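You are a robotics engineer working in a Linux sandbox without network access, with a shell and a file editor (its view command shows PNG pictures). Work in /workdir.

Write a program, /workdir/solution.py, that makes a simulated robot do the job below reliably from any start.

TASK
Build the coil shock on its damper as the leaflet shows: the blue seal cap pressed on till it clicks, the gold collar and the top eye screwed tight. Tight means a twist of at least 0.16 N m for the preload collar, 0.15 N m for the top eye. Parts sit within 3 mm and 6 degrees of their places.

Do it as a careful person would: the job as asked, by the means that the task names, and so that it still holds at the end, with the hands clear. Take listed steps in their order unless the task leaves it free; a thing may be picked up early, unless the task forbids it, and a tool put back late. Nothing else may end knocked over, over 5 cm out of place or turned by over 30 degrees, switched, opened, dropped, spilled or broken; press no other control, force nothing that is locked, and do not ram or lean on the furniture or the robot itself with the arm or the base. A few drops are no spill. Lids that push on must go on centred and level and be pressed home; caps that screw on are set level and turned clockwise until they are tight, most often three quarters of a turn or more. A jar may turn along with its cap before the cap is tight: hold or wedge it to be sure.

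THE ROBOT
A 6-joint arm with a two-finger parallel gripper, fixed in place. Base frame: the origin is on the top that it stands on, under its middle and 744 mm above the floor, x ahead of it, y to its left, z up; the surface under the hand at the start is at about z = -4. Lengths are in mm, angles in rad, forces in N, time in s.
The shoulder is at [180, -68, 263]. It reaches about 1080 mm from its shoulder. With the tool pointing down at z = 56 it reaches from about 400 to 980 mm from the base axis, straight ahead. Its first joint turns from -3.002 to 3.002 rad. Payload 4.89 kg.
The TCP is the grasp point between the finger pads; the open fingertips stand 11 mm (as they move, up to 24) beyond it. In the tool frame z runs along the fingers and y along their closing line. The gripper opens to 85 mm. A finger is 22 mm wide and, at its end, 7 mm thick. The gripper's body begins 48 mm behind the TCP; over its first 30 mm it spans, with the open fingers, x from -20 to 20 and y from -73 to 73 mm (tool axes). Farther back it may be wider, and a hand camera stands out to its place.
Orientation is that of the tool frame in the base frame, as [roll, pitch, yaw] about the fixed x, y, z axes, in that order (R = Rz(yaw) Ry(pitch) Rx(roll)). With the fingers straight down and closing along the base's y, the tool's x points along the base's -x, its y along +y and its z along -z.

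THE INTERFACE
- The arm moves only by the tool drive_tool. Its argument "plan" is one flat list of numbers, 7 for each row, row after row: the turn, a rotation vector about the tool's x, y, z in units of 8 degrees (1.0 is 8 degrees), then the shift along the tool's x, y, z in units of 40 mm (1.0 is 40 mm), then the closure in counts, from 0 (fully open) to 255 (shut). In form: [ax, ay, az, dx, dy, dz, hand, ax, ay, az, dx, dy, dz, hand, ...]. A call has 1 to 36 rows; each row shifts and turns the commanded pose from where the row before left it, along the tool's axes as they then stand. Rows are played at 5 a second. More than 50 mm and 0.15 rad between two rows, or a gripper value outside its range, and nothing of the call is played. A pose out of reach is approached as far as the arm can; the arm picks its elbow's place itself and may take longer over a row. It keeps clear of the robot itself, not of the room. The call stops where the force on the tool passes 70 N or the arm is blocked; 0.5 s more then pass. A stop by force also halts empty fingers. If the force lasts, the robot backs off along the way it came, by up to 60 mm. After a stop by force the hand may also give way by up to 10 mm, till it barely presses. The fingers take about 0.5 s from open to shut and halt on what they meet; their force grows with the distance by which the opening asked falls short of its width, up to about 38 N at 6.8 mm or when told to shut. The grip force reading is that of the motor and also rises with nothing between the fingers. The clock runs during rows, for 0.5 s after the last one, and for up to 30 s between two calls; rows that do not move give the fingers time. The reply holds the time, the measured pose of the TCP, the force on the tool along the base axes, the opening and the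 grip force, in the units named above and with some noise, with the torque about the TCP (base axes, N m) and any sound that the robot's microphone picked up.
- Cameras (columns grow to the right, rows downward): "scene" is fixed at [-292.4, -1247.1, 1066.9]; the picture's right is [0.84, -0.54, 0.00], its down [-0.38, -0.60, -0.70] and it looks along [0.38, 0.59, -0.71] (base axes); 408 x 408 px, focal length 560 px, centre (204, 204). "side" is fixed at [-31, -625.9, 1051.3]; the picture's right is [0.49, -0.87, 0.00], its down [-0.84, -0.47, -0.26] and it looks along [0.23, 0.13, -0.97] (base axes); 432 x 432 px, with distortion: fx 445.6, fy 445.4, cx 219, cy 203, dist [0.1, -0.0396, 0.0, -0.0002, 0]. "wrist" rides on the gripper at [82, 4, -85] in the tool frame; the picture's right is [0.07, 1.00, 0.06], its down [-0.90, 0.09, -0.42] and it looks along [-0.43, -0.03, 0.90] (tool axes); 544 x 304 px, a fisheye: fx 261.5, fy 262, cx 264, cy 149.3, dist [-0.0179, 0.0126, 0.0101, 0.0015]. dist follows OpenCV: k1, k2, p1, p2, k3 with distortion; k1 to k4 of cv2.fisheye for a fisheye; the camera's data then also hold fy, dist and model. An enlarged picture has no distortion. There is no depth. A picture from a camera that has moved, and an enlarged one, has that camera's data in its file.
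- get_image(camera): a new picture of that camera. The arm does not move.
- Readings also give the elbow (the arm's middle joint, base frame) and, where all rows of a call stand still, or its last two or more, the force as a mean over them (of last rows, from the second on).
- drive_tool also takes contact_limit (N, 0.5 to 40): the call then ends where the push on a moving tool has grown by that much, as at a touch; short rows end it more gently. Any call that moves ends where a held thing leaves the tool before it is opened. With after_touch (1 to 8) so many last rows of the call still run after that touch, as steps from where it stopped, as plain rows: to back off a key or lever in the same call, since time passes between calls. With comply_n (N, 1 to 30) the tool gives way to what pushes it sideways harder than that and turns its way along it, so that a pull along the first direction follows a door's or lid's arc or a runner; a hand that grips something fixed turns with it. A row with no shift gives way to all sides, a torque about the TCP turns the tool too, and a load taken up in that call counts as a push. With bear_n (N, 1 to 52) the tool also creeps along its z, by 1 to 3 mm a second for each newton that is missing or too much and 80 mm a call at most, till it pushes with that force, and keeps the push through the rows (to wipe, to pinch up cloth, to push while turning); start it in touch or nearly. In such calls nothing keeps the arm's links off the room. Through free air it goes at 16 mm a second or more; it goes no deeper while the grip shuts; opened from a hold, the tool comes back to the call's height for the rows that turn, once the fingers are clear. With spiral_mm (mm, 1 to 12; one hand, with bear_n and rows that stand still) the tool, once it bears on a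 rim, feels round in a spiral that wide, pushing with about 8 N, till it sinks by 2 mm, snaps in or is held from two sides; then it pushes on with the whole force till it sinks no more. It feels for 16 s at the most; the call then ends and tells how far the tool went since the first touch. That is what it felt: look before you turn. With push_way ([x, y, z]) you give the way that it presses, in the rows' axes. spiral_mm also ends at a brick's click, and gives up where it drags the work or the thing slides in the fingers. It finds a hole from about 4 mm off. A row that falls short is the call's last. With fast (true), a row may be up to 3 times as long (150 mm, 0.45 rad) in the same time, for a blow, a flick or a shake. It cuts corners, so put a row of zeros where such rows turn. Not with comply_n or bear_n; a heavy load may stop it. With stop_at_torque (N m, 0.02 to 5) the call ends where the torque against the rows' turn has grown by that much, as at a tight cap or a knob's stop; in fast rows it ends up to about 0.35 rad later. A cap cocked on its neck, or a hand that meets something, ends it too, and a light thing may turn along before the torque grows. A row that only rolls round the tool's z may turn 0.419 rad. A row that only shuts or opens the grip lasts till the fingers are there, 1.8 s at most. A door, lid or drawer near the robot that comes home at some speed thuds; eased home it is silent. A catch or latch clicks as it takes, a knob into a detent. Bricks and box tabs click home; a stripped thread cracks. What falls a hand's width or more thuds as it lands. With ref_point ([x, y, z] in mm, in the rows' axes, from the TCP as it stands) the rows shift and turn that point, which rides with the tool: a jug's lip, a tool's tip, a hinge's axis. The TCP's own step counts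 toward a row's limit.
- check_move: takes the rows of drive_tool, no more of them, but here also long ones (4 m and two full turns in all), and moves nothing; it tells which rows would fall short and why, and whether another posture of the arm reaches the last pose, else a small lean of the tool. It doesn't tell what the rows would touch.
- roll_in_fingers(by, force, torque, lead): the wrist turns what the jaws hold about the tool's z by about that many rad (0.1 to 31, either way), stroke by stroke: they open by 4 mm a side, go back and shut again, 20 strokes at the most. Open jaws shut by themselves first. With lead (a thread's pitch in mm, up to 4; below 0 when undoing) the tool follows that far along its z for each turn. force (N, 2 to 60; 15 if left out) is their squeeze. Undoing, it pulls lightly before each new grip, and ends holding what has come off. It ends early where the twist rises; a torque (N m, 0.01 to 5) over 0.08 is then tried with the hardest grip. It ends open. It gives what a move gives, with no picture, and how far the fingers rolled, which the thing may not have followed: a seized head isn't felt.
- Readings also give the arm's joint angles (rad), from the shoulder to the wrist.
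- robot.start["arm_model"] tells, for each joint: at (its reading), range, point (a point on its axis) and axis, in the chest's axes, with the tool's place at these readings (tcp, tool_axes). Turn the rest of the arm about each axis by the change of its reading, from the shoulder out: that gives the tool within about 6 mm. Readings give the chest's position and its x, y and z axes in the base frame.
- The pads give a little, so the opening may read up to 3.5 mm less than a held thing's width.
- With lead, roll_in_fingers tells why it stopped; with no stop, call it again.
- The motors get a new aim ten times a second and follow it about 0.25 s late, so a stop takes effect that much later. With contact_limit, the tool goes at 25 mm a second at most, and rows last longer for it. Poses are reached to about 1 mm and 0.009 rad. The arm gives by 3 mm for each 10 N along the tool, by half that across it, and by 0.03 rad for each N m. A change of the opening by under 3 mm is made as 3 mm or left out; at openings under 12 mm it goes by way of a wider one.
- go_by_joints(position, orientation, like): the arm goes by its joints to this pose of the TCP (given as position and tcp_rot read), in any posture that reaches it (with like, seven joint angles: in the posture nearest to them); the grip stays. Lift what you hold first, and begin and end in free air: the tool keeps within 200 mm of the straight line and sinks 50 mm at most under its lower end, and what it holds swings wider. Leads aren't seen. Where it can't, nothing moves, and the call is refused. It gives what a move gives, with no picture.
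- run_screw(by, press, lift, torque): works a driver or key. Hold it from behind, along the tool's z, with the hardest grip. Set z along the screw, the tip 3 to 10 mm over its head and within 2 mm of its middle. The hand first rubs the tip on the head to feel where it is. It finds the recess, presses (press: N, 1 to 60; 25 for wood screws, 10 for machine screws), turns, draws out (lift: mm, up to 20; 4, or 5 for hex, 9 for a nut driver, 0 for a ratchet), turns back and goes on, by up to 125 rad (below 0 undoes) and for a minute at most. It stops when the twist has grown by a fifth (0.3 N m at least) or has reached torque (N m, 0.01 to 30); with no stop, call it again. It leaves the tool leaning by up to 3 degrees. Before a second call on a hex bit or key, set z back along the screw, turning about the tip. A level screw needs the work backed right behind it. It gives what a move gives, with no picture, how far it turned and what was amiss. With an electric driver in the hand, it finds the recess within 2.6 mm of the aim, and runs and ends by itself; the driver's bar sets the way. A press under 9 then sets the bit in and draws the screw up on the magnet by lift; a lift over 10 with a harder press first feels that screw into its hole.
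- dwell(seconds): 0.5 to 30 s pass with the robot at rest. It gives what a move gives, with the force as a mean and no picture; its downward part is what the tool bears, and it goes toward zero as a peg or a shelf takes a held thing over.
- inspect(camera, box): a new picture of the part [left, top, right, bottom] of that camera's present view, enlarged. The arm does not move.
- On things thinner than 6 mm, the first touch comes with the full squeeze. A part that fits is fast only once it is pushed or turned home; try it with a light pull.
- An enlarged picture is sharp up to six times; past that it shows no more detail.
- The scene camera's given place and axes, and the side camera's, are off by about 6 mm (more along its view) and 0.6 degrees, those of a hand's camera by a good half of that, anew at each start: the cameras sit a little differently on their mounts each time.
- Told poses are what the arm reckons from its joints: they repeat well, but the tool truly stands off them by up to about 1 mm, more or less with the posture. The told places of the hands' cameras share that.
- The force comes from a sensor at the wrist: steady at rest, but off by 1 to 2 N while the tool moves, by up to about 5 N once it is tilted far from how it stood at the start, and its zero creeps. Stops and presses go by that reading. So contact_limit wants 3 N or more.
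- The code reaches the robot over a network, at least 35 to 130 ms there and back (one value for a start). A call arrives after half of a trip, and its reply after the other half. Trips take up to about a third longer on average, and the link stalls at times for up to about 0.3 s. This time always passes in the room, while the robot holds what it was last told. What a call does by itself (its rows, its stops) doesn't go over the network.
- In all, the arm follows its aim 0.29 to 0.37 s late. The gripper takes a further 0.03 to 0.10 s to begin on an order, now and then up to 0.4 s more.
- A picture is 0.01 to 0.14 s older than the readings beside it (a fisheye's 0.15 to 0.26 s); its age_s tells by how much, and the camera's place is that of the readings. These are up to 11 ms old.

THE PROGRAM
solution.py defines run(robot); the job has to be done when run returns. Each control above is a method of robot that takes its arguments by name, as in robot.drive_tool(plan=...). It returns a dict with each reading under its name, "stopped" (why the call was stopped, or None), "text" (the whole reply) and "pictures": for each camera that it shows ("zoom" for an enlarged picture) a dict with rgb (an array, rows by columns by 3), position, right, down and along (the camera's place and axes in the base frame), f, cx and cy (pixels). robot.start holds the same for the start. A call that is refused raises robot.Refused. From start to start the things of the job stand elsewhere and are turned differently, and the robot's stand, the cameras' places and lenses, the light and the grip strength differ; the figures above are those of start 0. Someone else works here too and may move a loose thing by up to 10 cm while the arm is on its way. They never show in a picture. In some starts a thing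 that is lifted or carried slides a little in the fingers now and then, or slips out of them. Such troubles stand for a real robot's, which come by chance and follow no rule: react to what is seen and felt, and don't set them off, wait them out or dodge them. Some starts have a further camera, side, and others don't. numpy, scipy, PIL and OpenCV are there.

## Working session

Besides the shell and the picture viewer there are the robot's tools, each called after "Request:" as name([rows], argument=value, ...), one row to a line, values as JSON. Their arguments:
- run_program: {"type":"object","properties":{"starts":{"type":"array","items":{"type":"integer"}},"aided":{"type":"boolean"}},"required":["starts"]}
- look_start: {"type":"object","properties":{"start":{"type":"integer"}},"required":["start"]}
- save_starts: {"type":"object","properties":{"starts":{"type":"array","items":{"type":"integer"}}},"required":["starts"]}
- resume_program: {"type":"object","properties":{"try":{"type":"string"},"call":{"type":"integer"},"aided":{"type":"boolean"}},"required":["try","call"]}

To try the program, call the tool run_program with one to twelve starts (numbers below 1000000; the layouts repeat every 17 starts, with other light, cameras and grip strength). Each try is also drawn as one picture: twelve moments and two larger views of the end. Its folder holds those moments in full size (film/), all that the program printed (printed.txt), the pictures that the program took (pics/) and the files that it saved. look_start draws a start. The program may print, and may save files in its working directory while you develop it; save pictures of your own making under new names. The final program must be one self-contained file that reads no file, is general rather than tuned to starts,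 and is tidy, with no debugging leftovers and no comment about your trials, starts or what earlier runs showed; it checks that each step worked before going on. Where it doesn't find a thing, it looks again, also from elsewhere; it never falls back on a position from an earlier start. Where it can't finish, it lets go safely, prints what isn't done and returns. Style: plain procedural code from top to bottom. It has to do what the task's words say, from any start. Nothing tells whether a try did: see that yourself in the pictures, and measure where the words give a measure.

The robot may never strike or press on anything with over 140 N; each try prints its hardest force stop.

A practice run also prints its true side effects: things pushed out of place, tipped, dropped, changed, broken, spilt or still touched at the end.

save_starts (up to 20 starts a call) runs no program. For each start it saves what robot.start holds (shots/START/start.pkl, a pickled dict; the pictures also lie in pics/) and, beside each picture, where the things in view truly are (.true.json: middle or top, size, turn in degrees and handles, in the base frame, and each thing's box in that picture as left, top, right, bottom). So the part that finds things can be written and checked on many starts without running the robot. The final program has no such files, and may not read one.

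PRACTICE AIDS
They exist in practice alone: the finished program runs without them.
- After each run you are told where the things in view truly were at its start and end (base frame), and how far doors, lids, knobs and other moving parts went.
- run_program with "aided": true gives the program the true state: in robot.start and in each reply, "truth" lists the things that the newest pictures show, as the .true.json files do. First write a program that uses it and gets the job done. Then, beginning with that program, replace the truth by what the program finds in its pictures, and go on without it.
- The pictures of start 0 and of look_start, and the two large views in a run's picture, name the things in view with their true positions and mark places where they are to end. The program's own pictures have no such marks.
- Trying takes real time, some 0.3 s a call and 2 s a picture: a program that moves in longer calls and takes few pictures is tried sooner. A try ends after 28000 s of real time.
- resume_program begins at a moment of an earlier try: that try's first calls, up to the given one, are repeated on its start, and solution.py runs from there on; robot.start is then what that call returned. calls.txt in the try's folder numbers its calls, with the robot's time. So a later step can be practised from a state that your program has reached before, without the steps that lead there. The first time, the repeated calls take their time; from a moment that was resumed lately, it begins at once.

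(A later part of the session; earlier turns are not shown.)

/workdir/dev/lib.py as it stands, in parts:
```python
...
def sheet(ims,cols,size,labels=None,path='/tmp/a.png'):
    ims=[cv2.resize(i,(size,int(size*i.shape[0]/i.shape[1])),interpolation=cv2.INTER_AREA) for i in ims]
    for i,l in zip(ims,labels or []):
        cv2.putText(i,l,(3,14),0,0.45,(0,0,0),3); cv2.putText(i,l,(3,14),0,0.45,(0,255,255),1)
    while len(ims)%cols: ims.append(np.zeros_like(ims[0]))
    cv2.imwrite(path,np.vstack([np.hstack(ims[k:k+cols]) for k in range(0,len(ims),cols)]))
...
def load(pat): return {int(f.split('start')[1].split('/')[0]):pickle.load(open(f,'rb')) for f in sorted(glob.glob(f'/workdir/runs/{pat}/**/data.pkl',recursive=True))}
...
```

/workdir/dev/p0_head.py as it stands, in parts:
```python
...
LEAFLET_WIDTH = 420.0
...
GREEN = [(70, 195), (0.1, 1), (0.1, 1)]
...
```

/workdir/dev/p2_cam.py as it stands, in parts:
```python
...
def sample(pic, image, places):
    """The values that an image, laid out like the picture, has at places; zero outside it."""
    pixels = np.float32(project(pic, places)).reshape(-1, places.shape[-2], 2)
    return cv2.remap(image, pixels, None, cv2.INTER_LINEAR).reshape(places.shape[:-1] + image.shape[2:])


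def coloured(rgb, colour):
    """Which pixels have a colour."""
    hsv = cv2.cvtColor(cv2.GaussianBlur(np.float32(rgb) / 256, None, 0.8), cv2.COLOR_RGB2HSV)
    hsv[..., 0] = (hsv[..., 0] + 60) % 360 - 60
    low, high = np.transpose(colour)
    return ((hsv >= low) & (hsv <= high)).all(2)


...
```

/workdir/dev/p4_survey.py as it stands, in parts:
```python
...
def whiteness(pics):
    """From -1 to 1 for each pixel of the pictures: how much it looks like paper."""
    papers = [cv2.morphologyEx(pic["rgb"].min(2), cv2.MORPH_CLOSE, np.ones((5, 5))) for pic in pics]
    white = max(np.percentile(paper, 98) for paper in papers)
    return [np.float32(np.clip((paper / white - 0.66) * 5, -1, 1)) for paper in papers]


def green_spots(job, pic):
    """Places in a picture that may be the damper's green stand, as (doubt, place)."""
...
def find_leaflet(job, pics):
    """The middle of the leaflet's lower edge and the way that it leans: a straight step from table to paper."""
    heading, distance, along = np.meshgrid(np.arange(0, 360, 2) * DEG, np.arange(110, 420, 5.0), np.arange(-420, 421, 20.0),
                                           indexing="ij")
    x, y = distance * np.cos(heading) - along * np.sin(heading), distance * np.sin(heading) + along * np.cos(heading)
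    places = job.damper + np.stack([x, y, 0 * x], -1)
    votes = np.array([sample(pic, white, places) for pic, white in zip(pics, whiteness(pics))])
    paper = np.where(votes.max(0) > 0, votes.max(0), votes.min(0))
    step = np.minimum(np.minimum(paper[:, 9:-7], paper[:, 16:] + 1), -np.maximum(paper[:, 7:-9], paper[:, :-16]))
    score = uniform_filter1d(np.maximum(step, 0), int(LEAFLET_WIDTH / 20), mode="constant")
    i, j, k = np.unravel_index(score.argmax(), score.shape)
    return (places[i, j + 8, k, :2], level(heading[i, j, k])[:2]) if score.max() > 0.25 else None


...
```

```bash
cd /workdir; cat > dev/v9.py <<'E'
exec(open('/workdir/dev/lib.py').read())
D=load('025_*'); ims=[]
for s,d in D.items():
    job=SimpleNamespace(**d['job']); f,b=job.leaflet; u=np.array([-b[1],b[0]])
    A,B=np.meshgrid(np.arange(-330,330,1.),np.arange(80,-50,-1.))
    P=np.dstack([f[0]+A*u[0]+B*b[0],f[1]+A*u[1]+B*b[1],0*A+job.table])
    for p,w in zip(d['over'],whiteness(d['over'])):
        im=sample(p,p['rgb'],P)[...,::-1].copy(); m=sample(p,w,P); im[cv2.Canny(np.uint8(m>0)*255,10,20)>0]=(0,0,255); im[cv2.Canny(np.uint8(m>0.9)*255,10,20)>0]=(255,0,0); im[:,[120,540]]=(0,255,0); ims.append(im)
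sheet(ims,3,660)
E
python3 dev/v9.py
```

```text
(no output)
```

View /tmp/a.png

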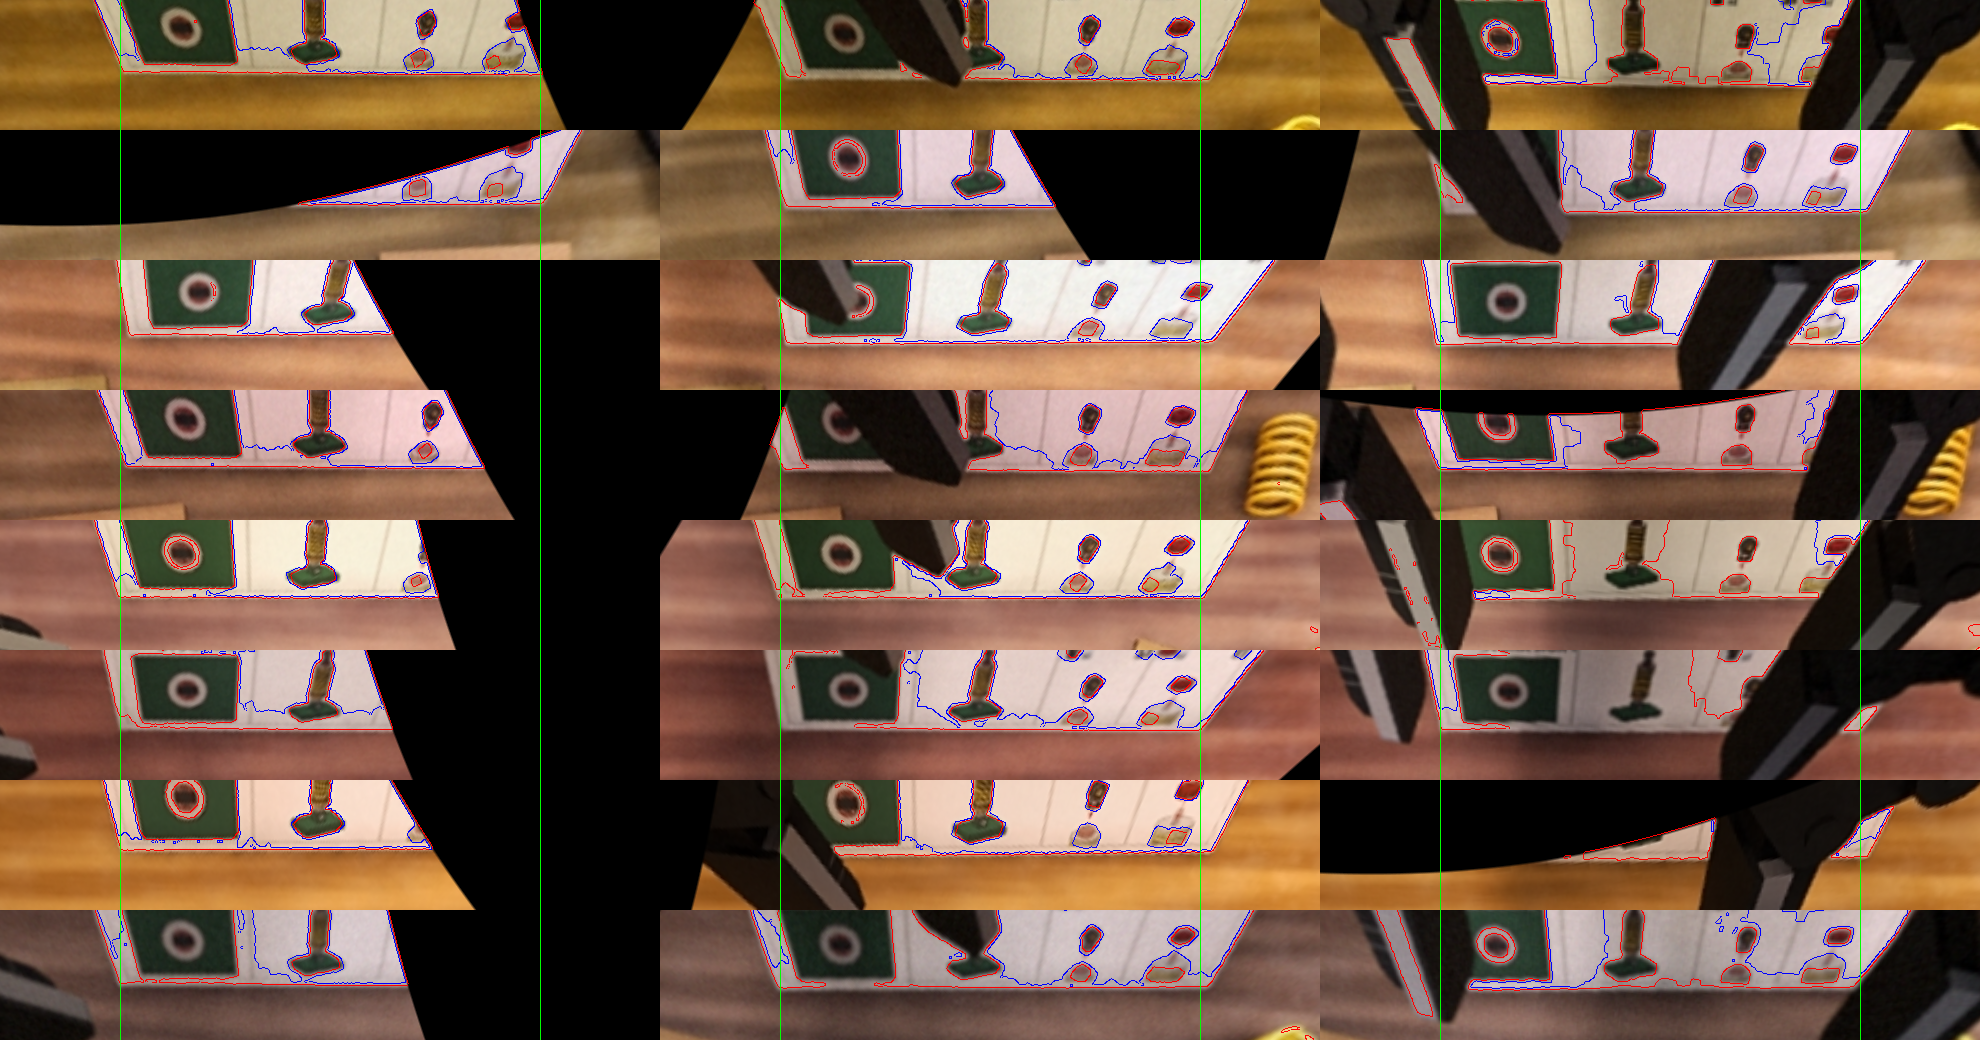

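```bash
cd /workdir; python3 - <<'E'
s=open('dev/p4_survey.py').read()
s=s.replace("votes = np.array([sample(pic, white, places) for pic, white in zip(pics, whiteness(pics))])",
"""votes = np.array([sample(pic, np.where(coloured(pic["rgb"], GREEN), np.float32(1), white), places)
                      for pic, white in zip(pics, whiteness(pics))])""")
open('dev/p4_survey.py','w').write(s)
E
cat > dev/v9.py <<'E'
exec(open('/workdir/dev/lib.py').read())
import json
D=load('025_*')
for s,d in D.items():
  for off in ([0,0,0],[7,-4,0],[-12,9,0]):
    job=SimpleNamespace(**d['job']); job.table=-4; Dm=job.damper
    sp=sorted((x for p in d['over'] for x in green_spots(job,p)),key=lambda x:x[0])
    f,b=job.leaflet; job.damper=sp[0][1]+off; foot,back=find_leaflet(job,d['over'])
    print(s,'leaflet err',round((foot-f)@b),round((foot-f)@[-b[1],b[0]]),round(np.degrees(np.arcsin(b[0]*back[1]-b[1]*back[0]))),end=' | ')
  print()
E
python3 dev/v9.py; cat dev/t_a.py dev/t_b.py; ls runs | tail -20; tail -30 runs/024_start0/printed.txt | cut -c1-250
```

```text
19 leaflet err 0 16 -1 | 19 leaflet err -3 -117 -3 | 19 leaflet err 0 7 -1 | 
21 leaflet err -3 4 0 | 21 leaflet err -1 -1 2 | 21 leaflet err -3 13 0 | 
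22 leaflet err -7 6 0 | 22 leaflet err -4 4 0 | 22 leaflet err -6 -9 0 | 
25 leaflet err 3 -51 0 | 25 leaflet err 5 -55 0 | 25 leaflet err 1 -2 0 | 
27 leaflet err 4 13 -1 | 27 leaflet err 5 -3 1 | 27 leaflet err 5 10 1 | 
30 leaflet err -1 -4 0 | 30 leaflet err 2 -44 2 | 30 leaflet err -1 7 0 | 
31 leaflet err 3 14 0 | 31 leaflet err 0 11 0 | 31 leaflet err 4 0 0 | 
32 leaflet err 0 2 0 | 32 leaflet err 2 -2 0 | 32 leaflet err -2 -9 0 | 
def run(robot):
    job=begin(robot); part=COLLAR
    held=over_rod(job,part,take(job,part)); job.F0,job.M0=feel(job)
    for z in (170,118,100,85,50):
        if not down_to(job,z,4 if z>60 else 2): break
    print(true(job,'shock damper',part.name))
    save(job,'collar_down')
    for k in range(8):
        c=job.p+job.R@held.centre
        poses=[(c+turn(-UP*a*DEG)@(job.p-c)-UP*a/15*0.15,turn(-UP*a*DEG)@job.R) for a in (5,10,15)]
        if min(room(job,*q,job.gap,['stack','stand']) for q in poses)<5: break
        ok=play(job,poses); e=extra(job.reply); F,M=feel(job); F-=job.F0; M-=job.M0
        print(k,ok,where(job),F,M+np.cross(job.p-c,F)/1000,e)
        if not ok: break
    print(true(job,'shock damper',part.name))
def run(robot):
    job=restore(robot,'/workdir/runs/023_start0/**/job_end.pkl')
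    part=EYE
    point=np.array([0,0,tip_reach(24.5)-7]); z=203.0
    trim(job,point,on_damper(job,z+8),hand_axes(hand_heading(job),0))
    for stroke in range(10):
        back=swing(job,2*np.pi-0.01); n=len(back)
        play(job,swing(job,np.pi)); h=hand_heading(job)
        trim(job,point,on_damper(job,z),hand_axes(h,0)); F0,M0=feel(job); set_gap(job,15)
        poses=swing(job,-np.pi,1.25)
        for i in range(0,len(poses),6):
            ok=play(job,poses[i:i+6],stop_at_torque=0.22)
            if not ok: break
        e=extra(job.reply); F,M=feel(job); z=height_of(job,point); g=job.gap; set_gap(job,38); F1,M1=feel(job)
        print(stroke,n,ok,head(job),g,round(z,1),F-F1,M-M1,M0,M1,e.get('heard'),true(job,part.name,'shock damper'))
        if not ok: break
    save(job,'stop'); set_gap(job,15)
    for k in range(14):
        play(job,swing(job,-2*DEG)); e=extra(job.reply); F,M=feel(job)
        print(k,head(job),job.gap,F-F1,M-M1,e.get('heard'),true(job,part.name,'shock damper'))
    set_gap(job,38); shift(job,80*UP)
013_start0
014_start0
015_start0
016_start0
017_start0
018_start0
019_start0
020_start0
021_start0
022_start0
023_start0
024_start0
025_start19
025_start21
025_start22
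025_start25
025_start27
025_start30
025_start31
025_start32
0 40 True -81.8 24.8 202.9 [-6.2 -2.9  1.8] [-0.1   0.09  0.01] [0.13 0.07 0.  ] [0.12 0.06 0.  ] None [('top eye', [214.0, -446.0, 194.0], -63.0, 0), ('shock damper', [214.0, -446.0, 89.0], 171.0, 0)]
1 41 True -82.1 24.4 202.3 [-4.4 -0.8 -3.1] [-0.05 -0.01  0.04] [0.12 0.11 0.01] [0.19 0.02 0.  ] None [('top eye', [214.0, -446.0, 193.0], 117.0, 0), ('shock damper', [214.0, -446.0, 89.0], 171.0, 0)]
2 41 True -82.0 24.4 201.4 [-4.7  3.2  0.1] [0.07 0.16 0.01] [0.19 0.03 0.01] [0.14 0.05 0.01] None [('top eye', [214.0, -446.0, 193.0], -63.0, 0), ('shock damper', [214.0, -446.0, 89.0], 171.0, 0)]
3 41 True -82.6 24.4 201.3 [0.2 0.1 0.3] [-0.02  0.05  0.02] [0.12 0.05 0.  ] [ 0.1  -0.03  0.  ] None [('top eye', [214.0, -446.0, 192.0], 117.0, 0), ('shock damper', [214.0, -446.0, 89.0], 171.0, 0)]
4 41 True -82.5 24.4 201.1 [-3.4  2.4  0.6] [-0.01 -0.03  0.03] [0.12 0.06 0.  ] [0.16 0.06 0.  ] None [('top eye', [214.0, -446.0, 192.0], -63.0, 0), ('shock damper', [214.0, -446.0, 89.0], 171.0, 0)]
5 41 False -15.0 24.8 200.9 [-0.3 -0.6  0.1] [ 0.02  0.01 -0.2 ] [0.15 0.02 0.  ] [0.12 0.06 0.01] None [('top eye', [214.0, -446.0, 191.0], -177.0, 0), ('shock damper', [214.0, -446.0, 89.0], 171.0, 0)]
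SAVE stop t 1090.7
0 -16.9 24.4 [-0.1 -0.2 -0.8] [0.   0.02 0.15] None [('top eye', [214.0, -446.0, 191.0], -178.0, 0), ('shock damper', [214.0, -446.0, 89.0], 171.0, 0)]
1 -18.7 24.8 [-0.1 -0.2  0. ] [0.   0.04 0.24] None [('top eye', [214.0, -446.0, 191.0], -179.0, 0), ('shock damper', [214.0, -446.0, 89.0], 171.0, 0)]
2 -20.8 24.8 [-0.1  0.4  0.1] [-0.1   0.04  0.26] None [('top eye', [214.0, -446.0, 191.0], 180.0, 0), ('shock damper', [214.0, -446.0, 89.0], 171.0, 0)]
3 -22.7 24.8 [-0.3  0.2  0. ] [-0.04  0.02  0.3 ] None [('top eye', [214.0, -446.0, 191.0], 178.0, 0), ('shock damper', [214.0, -446.0, 89.0], 171.0, 0)]
4 -24.6 25.2 [-0.6 -0.3 -0.4] [0.   0.01 0.33] None [('top eye', [214.0, -446.0, 191.0], 177.0, 0), ('shock damper', [214.0, -446.0, 89.0], 171.0, 0)]
5 -26.6 25.2 [-0.2  0.4 -0.7] [-0.07  0.05  0.33] None [('top eye', [214.0, -446.0, 191.0], 175.0, 0), ('shock damper', [214.0, -446.0, 89.0], 171.0, 0)]
6 -28.6 25.2 [-0.6  0.3 -0.6] [-0.06  0.    0.37] None [('top eye', [214.0, -446.0, 191.0], 174.0, 0), ('shock damper', [214.0, -446.0, 89.0], 171.0, 0)]
7 -30.6 25.5 [-1.   0.4 -0.7] [-0.06 -0.07  0.35] None [('top eye', [214.0, -446.0, 191.0], 172.0, 0), ('shock damper', [214.0, -446.0, 89.0], 171.0, 0)]
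8 -32.7 25.5 [-0.6 -0.2 -0.3] [0.02 0.   0.4 ] None [('top eye', [214.0, -446.0, 191.0], 171.0, 0), ('shock damper', [214.0, -446.0, 89.0], 171.0, 0)]
9 -34.3 25.5 [-0.9 -0.4 -0.2] [ 0.04 -0.04  0.41] None [('top eye', [214.0, -446.0, 191.0], 170.0, 0), ('shock damper', [214.0, -446.0, 89.0], 171.0, 0)]
10 -36.2 25.9 [-0.6 -0.4 -0.3] [ 0.06 -0.01  0.39] None [('top eye', [214.0, -446.0, 191.0], 169.0, 0), ('shock damper', [214.0, -446.0, 89.0], 171.0, 0)]
11 -38.3 25.9 [-0.8 -0.8 -0.7] [ 0.11 -0.03  0.43] None [('top eye', [214.0, -446.0, 191.0], 168.0, 0), ('shock damper', [214.0, -446.0, 89.0], 171.0, 0)]
12 -40.2 26.3 [-0.8 -0.9 -0.9] [ 0.11 -0.04  0.4 ] None [('top eye', [214.0, -446.0, 191.0], 167.0, 0), ('shock damper', [214.0, -446.0, 89.0], 171.0, 0)]
13 -42.1 26.3 [-0.6 -0.3 -0.4] [0.04 0.   0.45] None [('top eye', [214.0, -446.0, 191.0], 166.0, 0), ('shock damper', [214.0, -446.0, 89.0], 171.0, 0)]
```

```bash
cd /workdir; python3 - <<'E'
s=open('dev/p4_survey.py').read()
s=s.replace("""    i, j, k = np.unravel_index(score.argmax(), score.shape)
""","""    i, j, _ = np.unravel_index(score.argmax(), score.shape)
    k = (score[i, j] + uniform_filter1d(paper[i, j + 9:j + 12].max(0), int(LEAFLET_WIDTH / 20), mode="constant")).argmax()
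""")
open('dev/p4_survey.py','w').write(s)
E
python3 dev/v9.py; for r in 013 014 015 016; do echo == $r; cut -c1-260 runs/${r}_start0/printed.txt | head -40; done
```

```text
19 leaflet err 0 16 -1 | 19 leaflet err 4 23 -3 | 19 leaflet err 1 27 -1 | 
21 leaflet err -3 4 0 | 21 leaflet err -1 -1 2 | 21 leaflet err -3 13 0 | 
22 leaflet err -7 6 0 | 22 leaflet err -4 4 0 | 22 leaflet err -6 -9 0 | 
25 leaflet err 3 -51 0 | 25 leaflet err 5 -35 0 | 25 leaflet err 1 -2 0 | 
27 leaflet err 4 13 -1 | 27 leaflet err 5 -3 1 | 27 leaflet err 5 10 1 | 
30 leaflet err -1 -4 0 | 30 leaflet err 1 -4 2 | 30 leaflet err -1 7 0 | 
31 leaflet err 3 14 0 | 31 leaflet err 0 11 0 | 31 leaflet err 4 0 0 | 
32 leaflet err 0 2 0 | 32 leaflet err 2 18 0 | 32 leaflet err -2 -9 0 | 
== 013
0 True -87.6 [ 0.24  0.11 80.05] dF [-3.3 -2.1 -1.5] dM [0.04 0.   0.01] open [ 1.3 -0.4 -1.6] [0.03 0.01 0.11] {'force': [-1.9, -2.8, -3.0], 'torque': [0.04, 0.06, 0.11], 'finger_gap': 48.1, 'grasp_force': 37.6}
[('shock damper', [214.0, -451.0, 89.0], 175.0, 0), ('preload collar', [214.0, -451.0, 76.0], 5.0, 0)]
  regrip 104.8 [ 1.73  1.47 80.71] 49.6 open [ 0.3 -2.6 -0.2] [ 0.23 -0.09 -0.3 ] d [ 3.2 -5.1  1.4] [ 0.04 -0.06  0.05]
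1 True -87.7 [-1.62  0.87 79.74] dF [-3.3 -8.5  0. ] dM [0.09 0.03 0.06] open [ 1.  -0.2 -1.3] [0.   0.02 0.06] {'force': [-2.9, -8.9, -1.4], 'torque': [-0.04, 0.08, 0.03], 'finger_gap': 49.6, 'grasp_force': 36.6}
[('shock damper', [213.0, -450.0, 89.0], 174.0, 0), ('preload collar', [213.0, -450.0, 75.0], 168.0, 0)]
  regrip 105.0 [ 1.1   3.34 79.92] 48.1 open [ 0.9 -2.5  0.4] [ 0.28 -0.1  -0.33] d [ 4.1 -3.6  1.2] [-0.19 -0.22  0.09]
2 True -87.1 [-3.17  2.01 78.86] dF [-7.7 -2.7  2. ] dM [-0.29 -0.15 -0.01] open [ 1.2 -0.4 -1.1] [0.02 0.06 0.09] {'force': [-6.1, -3.5, 0.9], 'torque': [-0.31, 0.02, 0.13], 'finger_gap': 48.1, 'grasp_force': 37.3}
[('shock damper', [213.0, -449.0, 89.0], 173.0, 0), ('preload collar', [213.0, -449.0, 74.0], -27.0, 0)]
  regrip 104.8 [ 0.78  4.06 77.9 ] 49.6 open [ 1.1 -2.9  0.1] [ 0.28 -0.04 -0.38] d [ 1.7 -1.7  0.8] [-0.05 -0.03  0.11]
3 True -87.5 [-2.62  2.82 77.08] dF [-9.4 -1.2  0. ] dM [-0.33 -0.1   0.03] open [ 1.2 -0.4 -0.6] [-0.01  0.11  0.09] {'force': [-8.1, -1.7, -0.4], 'torque': [-0.4, 0.15, 0.16], 'finger_gap': 49.6, 'grasp_force': 36.5}
[('shock damper', [213.0, -448.0, 89.0], 173.0, 0), ('preload collar', [213.0, -448.0, 73.0], 136.0, 0)]
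  regrip 105.0 [-0.62  3.48 75.74] 48.5 open [ 1.3 -2.8 -0.3] [ 0.26  0.   -0.39] d [ 3.  -3.2  0.6] [ 0.08 -0.08  0.05]
4 True -87.6 [-1.09  3.52 74.7 ] dF [-3.7  1.5  1.8] dM [-0.23 -0.11  0.05] open [ 0.8 -0.3 -1.3] [0.02 0.   0.07] {'force': [-2.8, 1.1, 0.9], 'torque': [-0.19, -0.04, 0.14], 'finger_gap': 48.5, 'grasp_force': 37.5}
[('shock damper', [213.0, -448.0, 89.0], 173.0, 0), ('preload collar', [213.0, -448.0, 72.0], -58.0, 0)]
  regrip 104.7 [ 0.71  4.66 73.37] 49.6 open [ 0.8 -3.   0.3] [ 0.33 -0.1  -0.38] d [ 0.4 -0.1  0. ] [ 0.    0.03 -0.01]
5 True -87.9 [-1.38  4.73 72.21] dF [-6.6  3.4  0. ] dM [-0.19  0.01  0.1 ] open [ 1.  -0.3 -1.2] [0.01 0.04 0.07] {'force': [-8.1, 4.4, -1.0], 'torque': [-0.2, 0.15, 0.2], 'finger_gap': 49.6, 'grasp_force': 34.2}
[('shock damper', [214.0, -446.0, 89.0], 172.0, 0), ('preload collar', [214.0, -446.0, 72.0], 106.0, 0)]
  regrip 104.5 [ 0.07  4.62 71.49] 48.5 open [ 0.3 -2.8  0. ] [ 0.29 -0.11 -0.33] d [-2.3  2.2  1.8] [ 0.04 -0.04 -0.08]
6 True -87.6 [ 0.64  4.94 70.34] dF [-2.9  5.1 -0.3] dM [-0.19 -0.11 -0.01] open [ 1.1 -0.2 -0.2] [-0.04  0.15  0.07] {'force': [-1.9, 4.4, 0.0], 'torque': [-0.14, 0.11, 0.14], 'finger_gap': 48.5, 'grasp_force': 36.9}
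[('shock damper', [214.0, -446.0, 89.0], 172.0, 0), ('preload collar', [214.0, -446.0, 71.0], -87.0, 0)]
  regrip 104.7 [ 0.25  4.2  69.24] 49.6 open [ 1.3 -2.7 -0.1] [ 0.25 -0.03 -0.38] d [-3.   3.1  1.3] [0.05 0.03 0.03]
SAVE collar_end call 87
== 014
  head [ 213.51 -443.64   -7.01] 0.21 collar [ 0.72 -0.55 84.21] 0.32
SAVE collar_stop t 223.9
0 False 14.1 [-2.1  -0.14 88.59] dF [-1.5 -0.6  2.5] dM [ 0.03 -0.04 -0.01] {'stopped': 'stopped in row 17: the held thing left the tool; the commanded pose is now the measured one', 'force': [-0.1, -4.9, 3.2], 'torque': [0.11, -0.09, -0.34], 'finger_gap': 38.
[('shock damper', [212.0, -445.0, 89.0], 171.0, 0), ('preload collar', [212.0, -445.0, 70.0], -162.0, 0)]
SAVE collar_end t 226.3
== 015
  head [ 214.16 -446.71   -3.34] 0.66 collar [ 0.14  0.24 75.03] 0.73
0 True -87.8 [-0.52 -0.05 74.65] dF [-4.9  1.7 -3.7] dM [-0.07  0.13  0.06] 
[('shock damper', [214.0, -447.0, 89.0], 172.0, 0), ('preload collar', [214.0, -447.0, 70.0], 81.0, 0)]
  head [ 213.95 -446.9    -3.34] 0.67 collar [ 0.07  0.11 73.83] 0.72
1 True -87.9 [ 0.24  0.36 73.58] dF [-0.5  4.8  0.2] dM [-0.08  0.01 -0.02] 
[('shock damper', [214.0, -446.0, 89.0], 172.0, 0), ('preload collar', [214.0, -446.0, 69.0], -114.0, 0)]
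  head [ 214.68 -446.79   -3.34] 0.69 collar [-0.11 -0.01 72.84] 0.74
SAVE collar_stop t 269.1
2 False 57.3 [ 0.27  0.45 72.93] dF [ 1.3 -0.9  0.4] dM [-0.01 -0.07 -0.29] {'stopped': 'stopped in row 10: the torque grew by the amount asked; the commanded pose is now the measured one', 'force': [0.5, -4.4, 0.3], 'torque': [0.24, -0.2, -0.78], 'finger_gap'
[('shock damper', [214.0, -446.0, 89.0], 171.0, 0), ('preload collar', [214.0, -446.0, 69.0], -147.0, 0)]
SAVE collar_end t 271.4
== 016
[ 2.3 -3.4  1.2] [ 0.33 -0.19 -0.3 ] [('shock damper', [214.0, -446.0, 89.0], 172.0, 0), ('preload collar', [214.0, -446.0, 69.0], -113.0, 0)]
0 96.5 [ 0.3  2.4 -1. ] [ 0.18 -0.17 -0.25] 49.6 36.5 [172.0, -121.0] {}
1 88.7 [ 0.5  2.2 -0.6] [ 0.24 -0.16 -0.28] 49.6 35.8 [172.0, -129.0] {}
2 80.9 [-2.6  1.  -0.1] [ 0.29 -0.26 -0.18] 49.6 36.5 [172.0, -137.0] {}
3 78.5 [-1.6  3.6  0.3] [ 0.18 -0.19 -0.11] 49.6 36.1 [172.0, -139.0] {}
4 76.2 [-3.3  0.7  0.3] [ 0.15 -0.35 -0.09] 49.6 36.0 [172.0, -142.0] {}
5 73.5 [-1.5  2.8 -0.2] [ 0.1  -0.17 -0.18] 49.6 36.1 [172.0, -144.0] {}
6 71.2 [-3.1  0.3 -0.6] [ 0.25 -0.19 -0.15] 49.6 36.2 [172.0, -146.0] {}
7 68.4 [-1.4  0.6 -0.2] [ 0.31 -0.23 -0.17] 49.2 35.2 [172.0, -147.0] {}
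8 66.1 [ 1.   1.  -0.2] [ 0.28 -0.27 -0.26] 49.2 33.9 [172.0, -147.0] {}
9 63.3 [-3.1 -0.1  0. ] [ 0.28 -0.24 -0.35] 48.8 33.3 [172.0, -147.0] {}
10 61.0 [-1.2 -1.1 -0.5] [ 0.33 -0.21 -0.37] 48.1 31.4 [172.0, -147.0] {}
11 59.0 [-0.5  1.7 -0.4] [ 0.23 -0.22 -0.07] 48.1 31.1 [172.0, -147.0] {}
12 57.0 [-2.8  0.2  0.1] [ 0.34 -0.33  0.2 ] 48.1 30.4 [172.0, -147.0] {}
13 54.9 [-1.4  0.6  0. ] [ 0.33 -0.19  0.42] 48.1 30.8 [170.0, -148.0] {}
14 52.0 [-2.9  1.1  0.3] [ 0.37 -0.34  0.15] 48.5 32.0 [168.0, -150.0] {}
15 49.9 [-0.9  0.6 -0.1] [ 0.32 -0.12  0.38] 48.5 32.3 [168.0, -151.0] {}
16 47.5 [-2.   0.8 -0.1] [ 0.29 -0.1   0.34] 48.8 32.5 [166.0, -152.0] {}
17 44.7 [-2.9  0.2  0.4] [ 0.5  -0.32  0.36] 48.8 33.6 [164.0, -154.0] {}
18 42.6 [-2.1  0.9  0.4] [ 0.43 -0.31  0.43] 48.8 33.9 [163.0, -155.0] {}
19 39.7 [-2.8  0.3 -0.1] [ 0.47 -0.28  0.19] 49.2 35.1 [161.0, -157.0] {}
20 37.3 [-2.7  0.5  0.1] [ 0.47 -0.3   0.16] 49.2 35.5 [160.0, -159.0] {}
21 35.0 [-4.8  2.5  0.7] [ 0.39 -0.2   0.36] 49.2 35.5 [160.0, -159.0] {}
22 32.2 [-5.1  3.8  1. ] [ 0.34 -0.27  0.23] 49.6 36.1 [160.0, -159.0] {}
23 29.2 [-5.1  2.2 -0.4] [ 0.42 -0.28 -0.1 ] 49.2 36.1 [160.0, -159.0] {}
24 26.6 [-4.  -0.7  0.1] [ 0.11 -0.17 -0.19] 49.2 35.1 [160.0, -159.0] {}
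25 24.1 [-0.2 -1.1  0.3] [ 0.05 -0.17 -0.21] 48.8 33.8 [160.0, -159.0] {}
(array([-0.6, -3.4,  1.3]), array([ 0.13, -0.14, -0.41]))
```

```bash
cd /workdir; python3 - <<'E'
s=open('dev/p4_survey.py').read()
a=s.index("    votes = np.array("); b=s.index("    step = np.minimum(")
s=s[:a]+'''    votes = [np.select([coloured(pic["rgb"], GREEN), pic["rgb"].max(2) < 50], [1, 0], white).astype(np.float32)
             for pic, white in zip(pics, whiteness(pics))]
    paper = np.clip(sum(sample(pic, vote, places) for pic, vote in zip(pics, votes)), -1, 1)
'''+s[b:]
open('dev/p4_survey.py','w').write(s)
E
python3 dev/v9.py
```

```text
19 leaflet err 8 4 1 | 19 leaflet err 4 18 1 | 19 leaflet err 9 15 1 | 
21 leaflet err 2 4 0 | 21 leaflet err 1 10 0 | 21 leaflet err 2 13 0 | 
22 leaflet err -2 6 0 | 22 leaflet err 2 10 2 | 22 leaflet err -1 11 0 | 
25 leaflet err 3 9 0 | 25 leaflet err 0 5 0 | 25 leaflet err 1 -2 0 | 
27 leaflet err 2 1 1 | 27 leaflet err 5 -11 -1 | 27 leaflet err 5 10 1 | 
30 leaflet err 7 -13 4 | 30 leaflet err 6 -4 2 | 30 leaflet err -1 7 0 | 
31 leaflet err 3 14 0 | 31 leaflet err 5 11 0 | 31 leaflet err 4 20 0 | 
32 leaflet err 0 2 0 | 32 leaflet err 2 -2 0 | 32 leaflet err 4 -9 0 | 
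```

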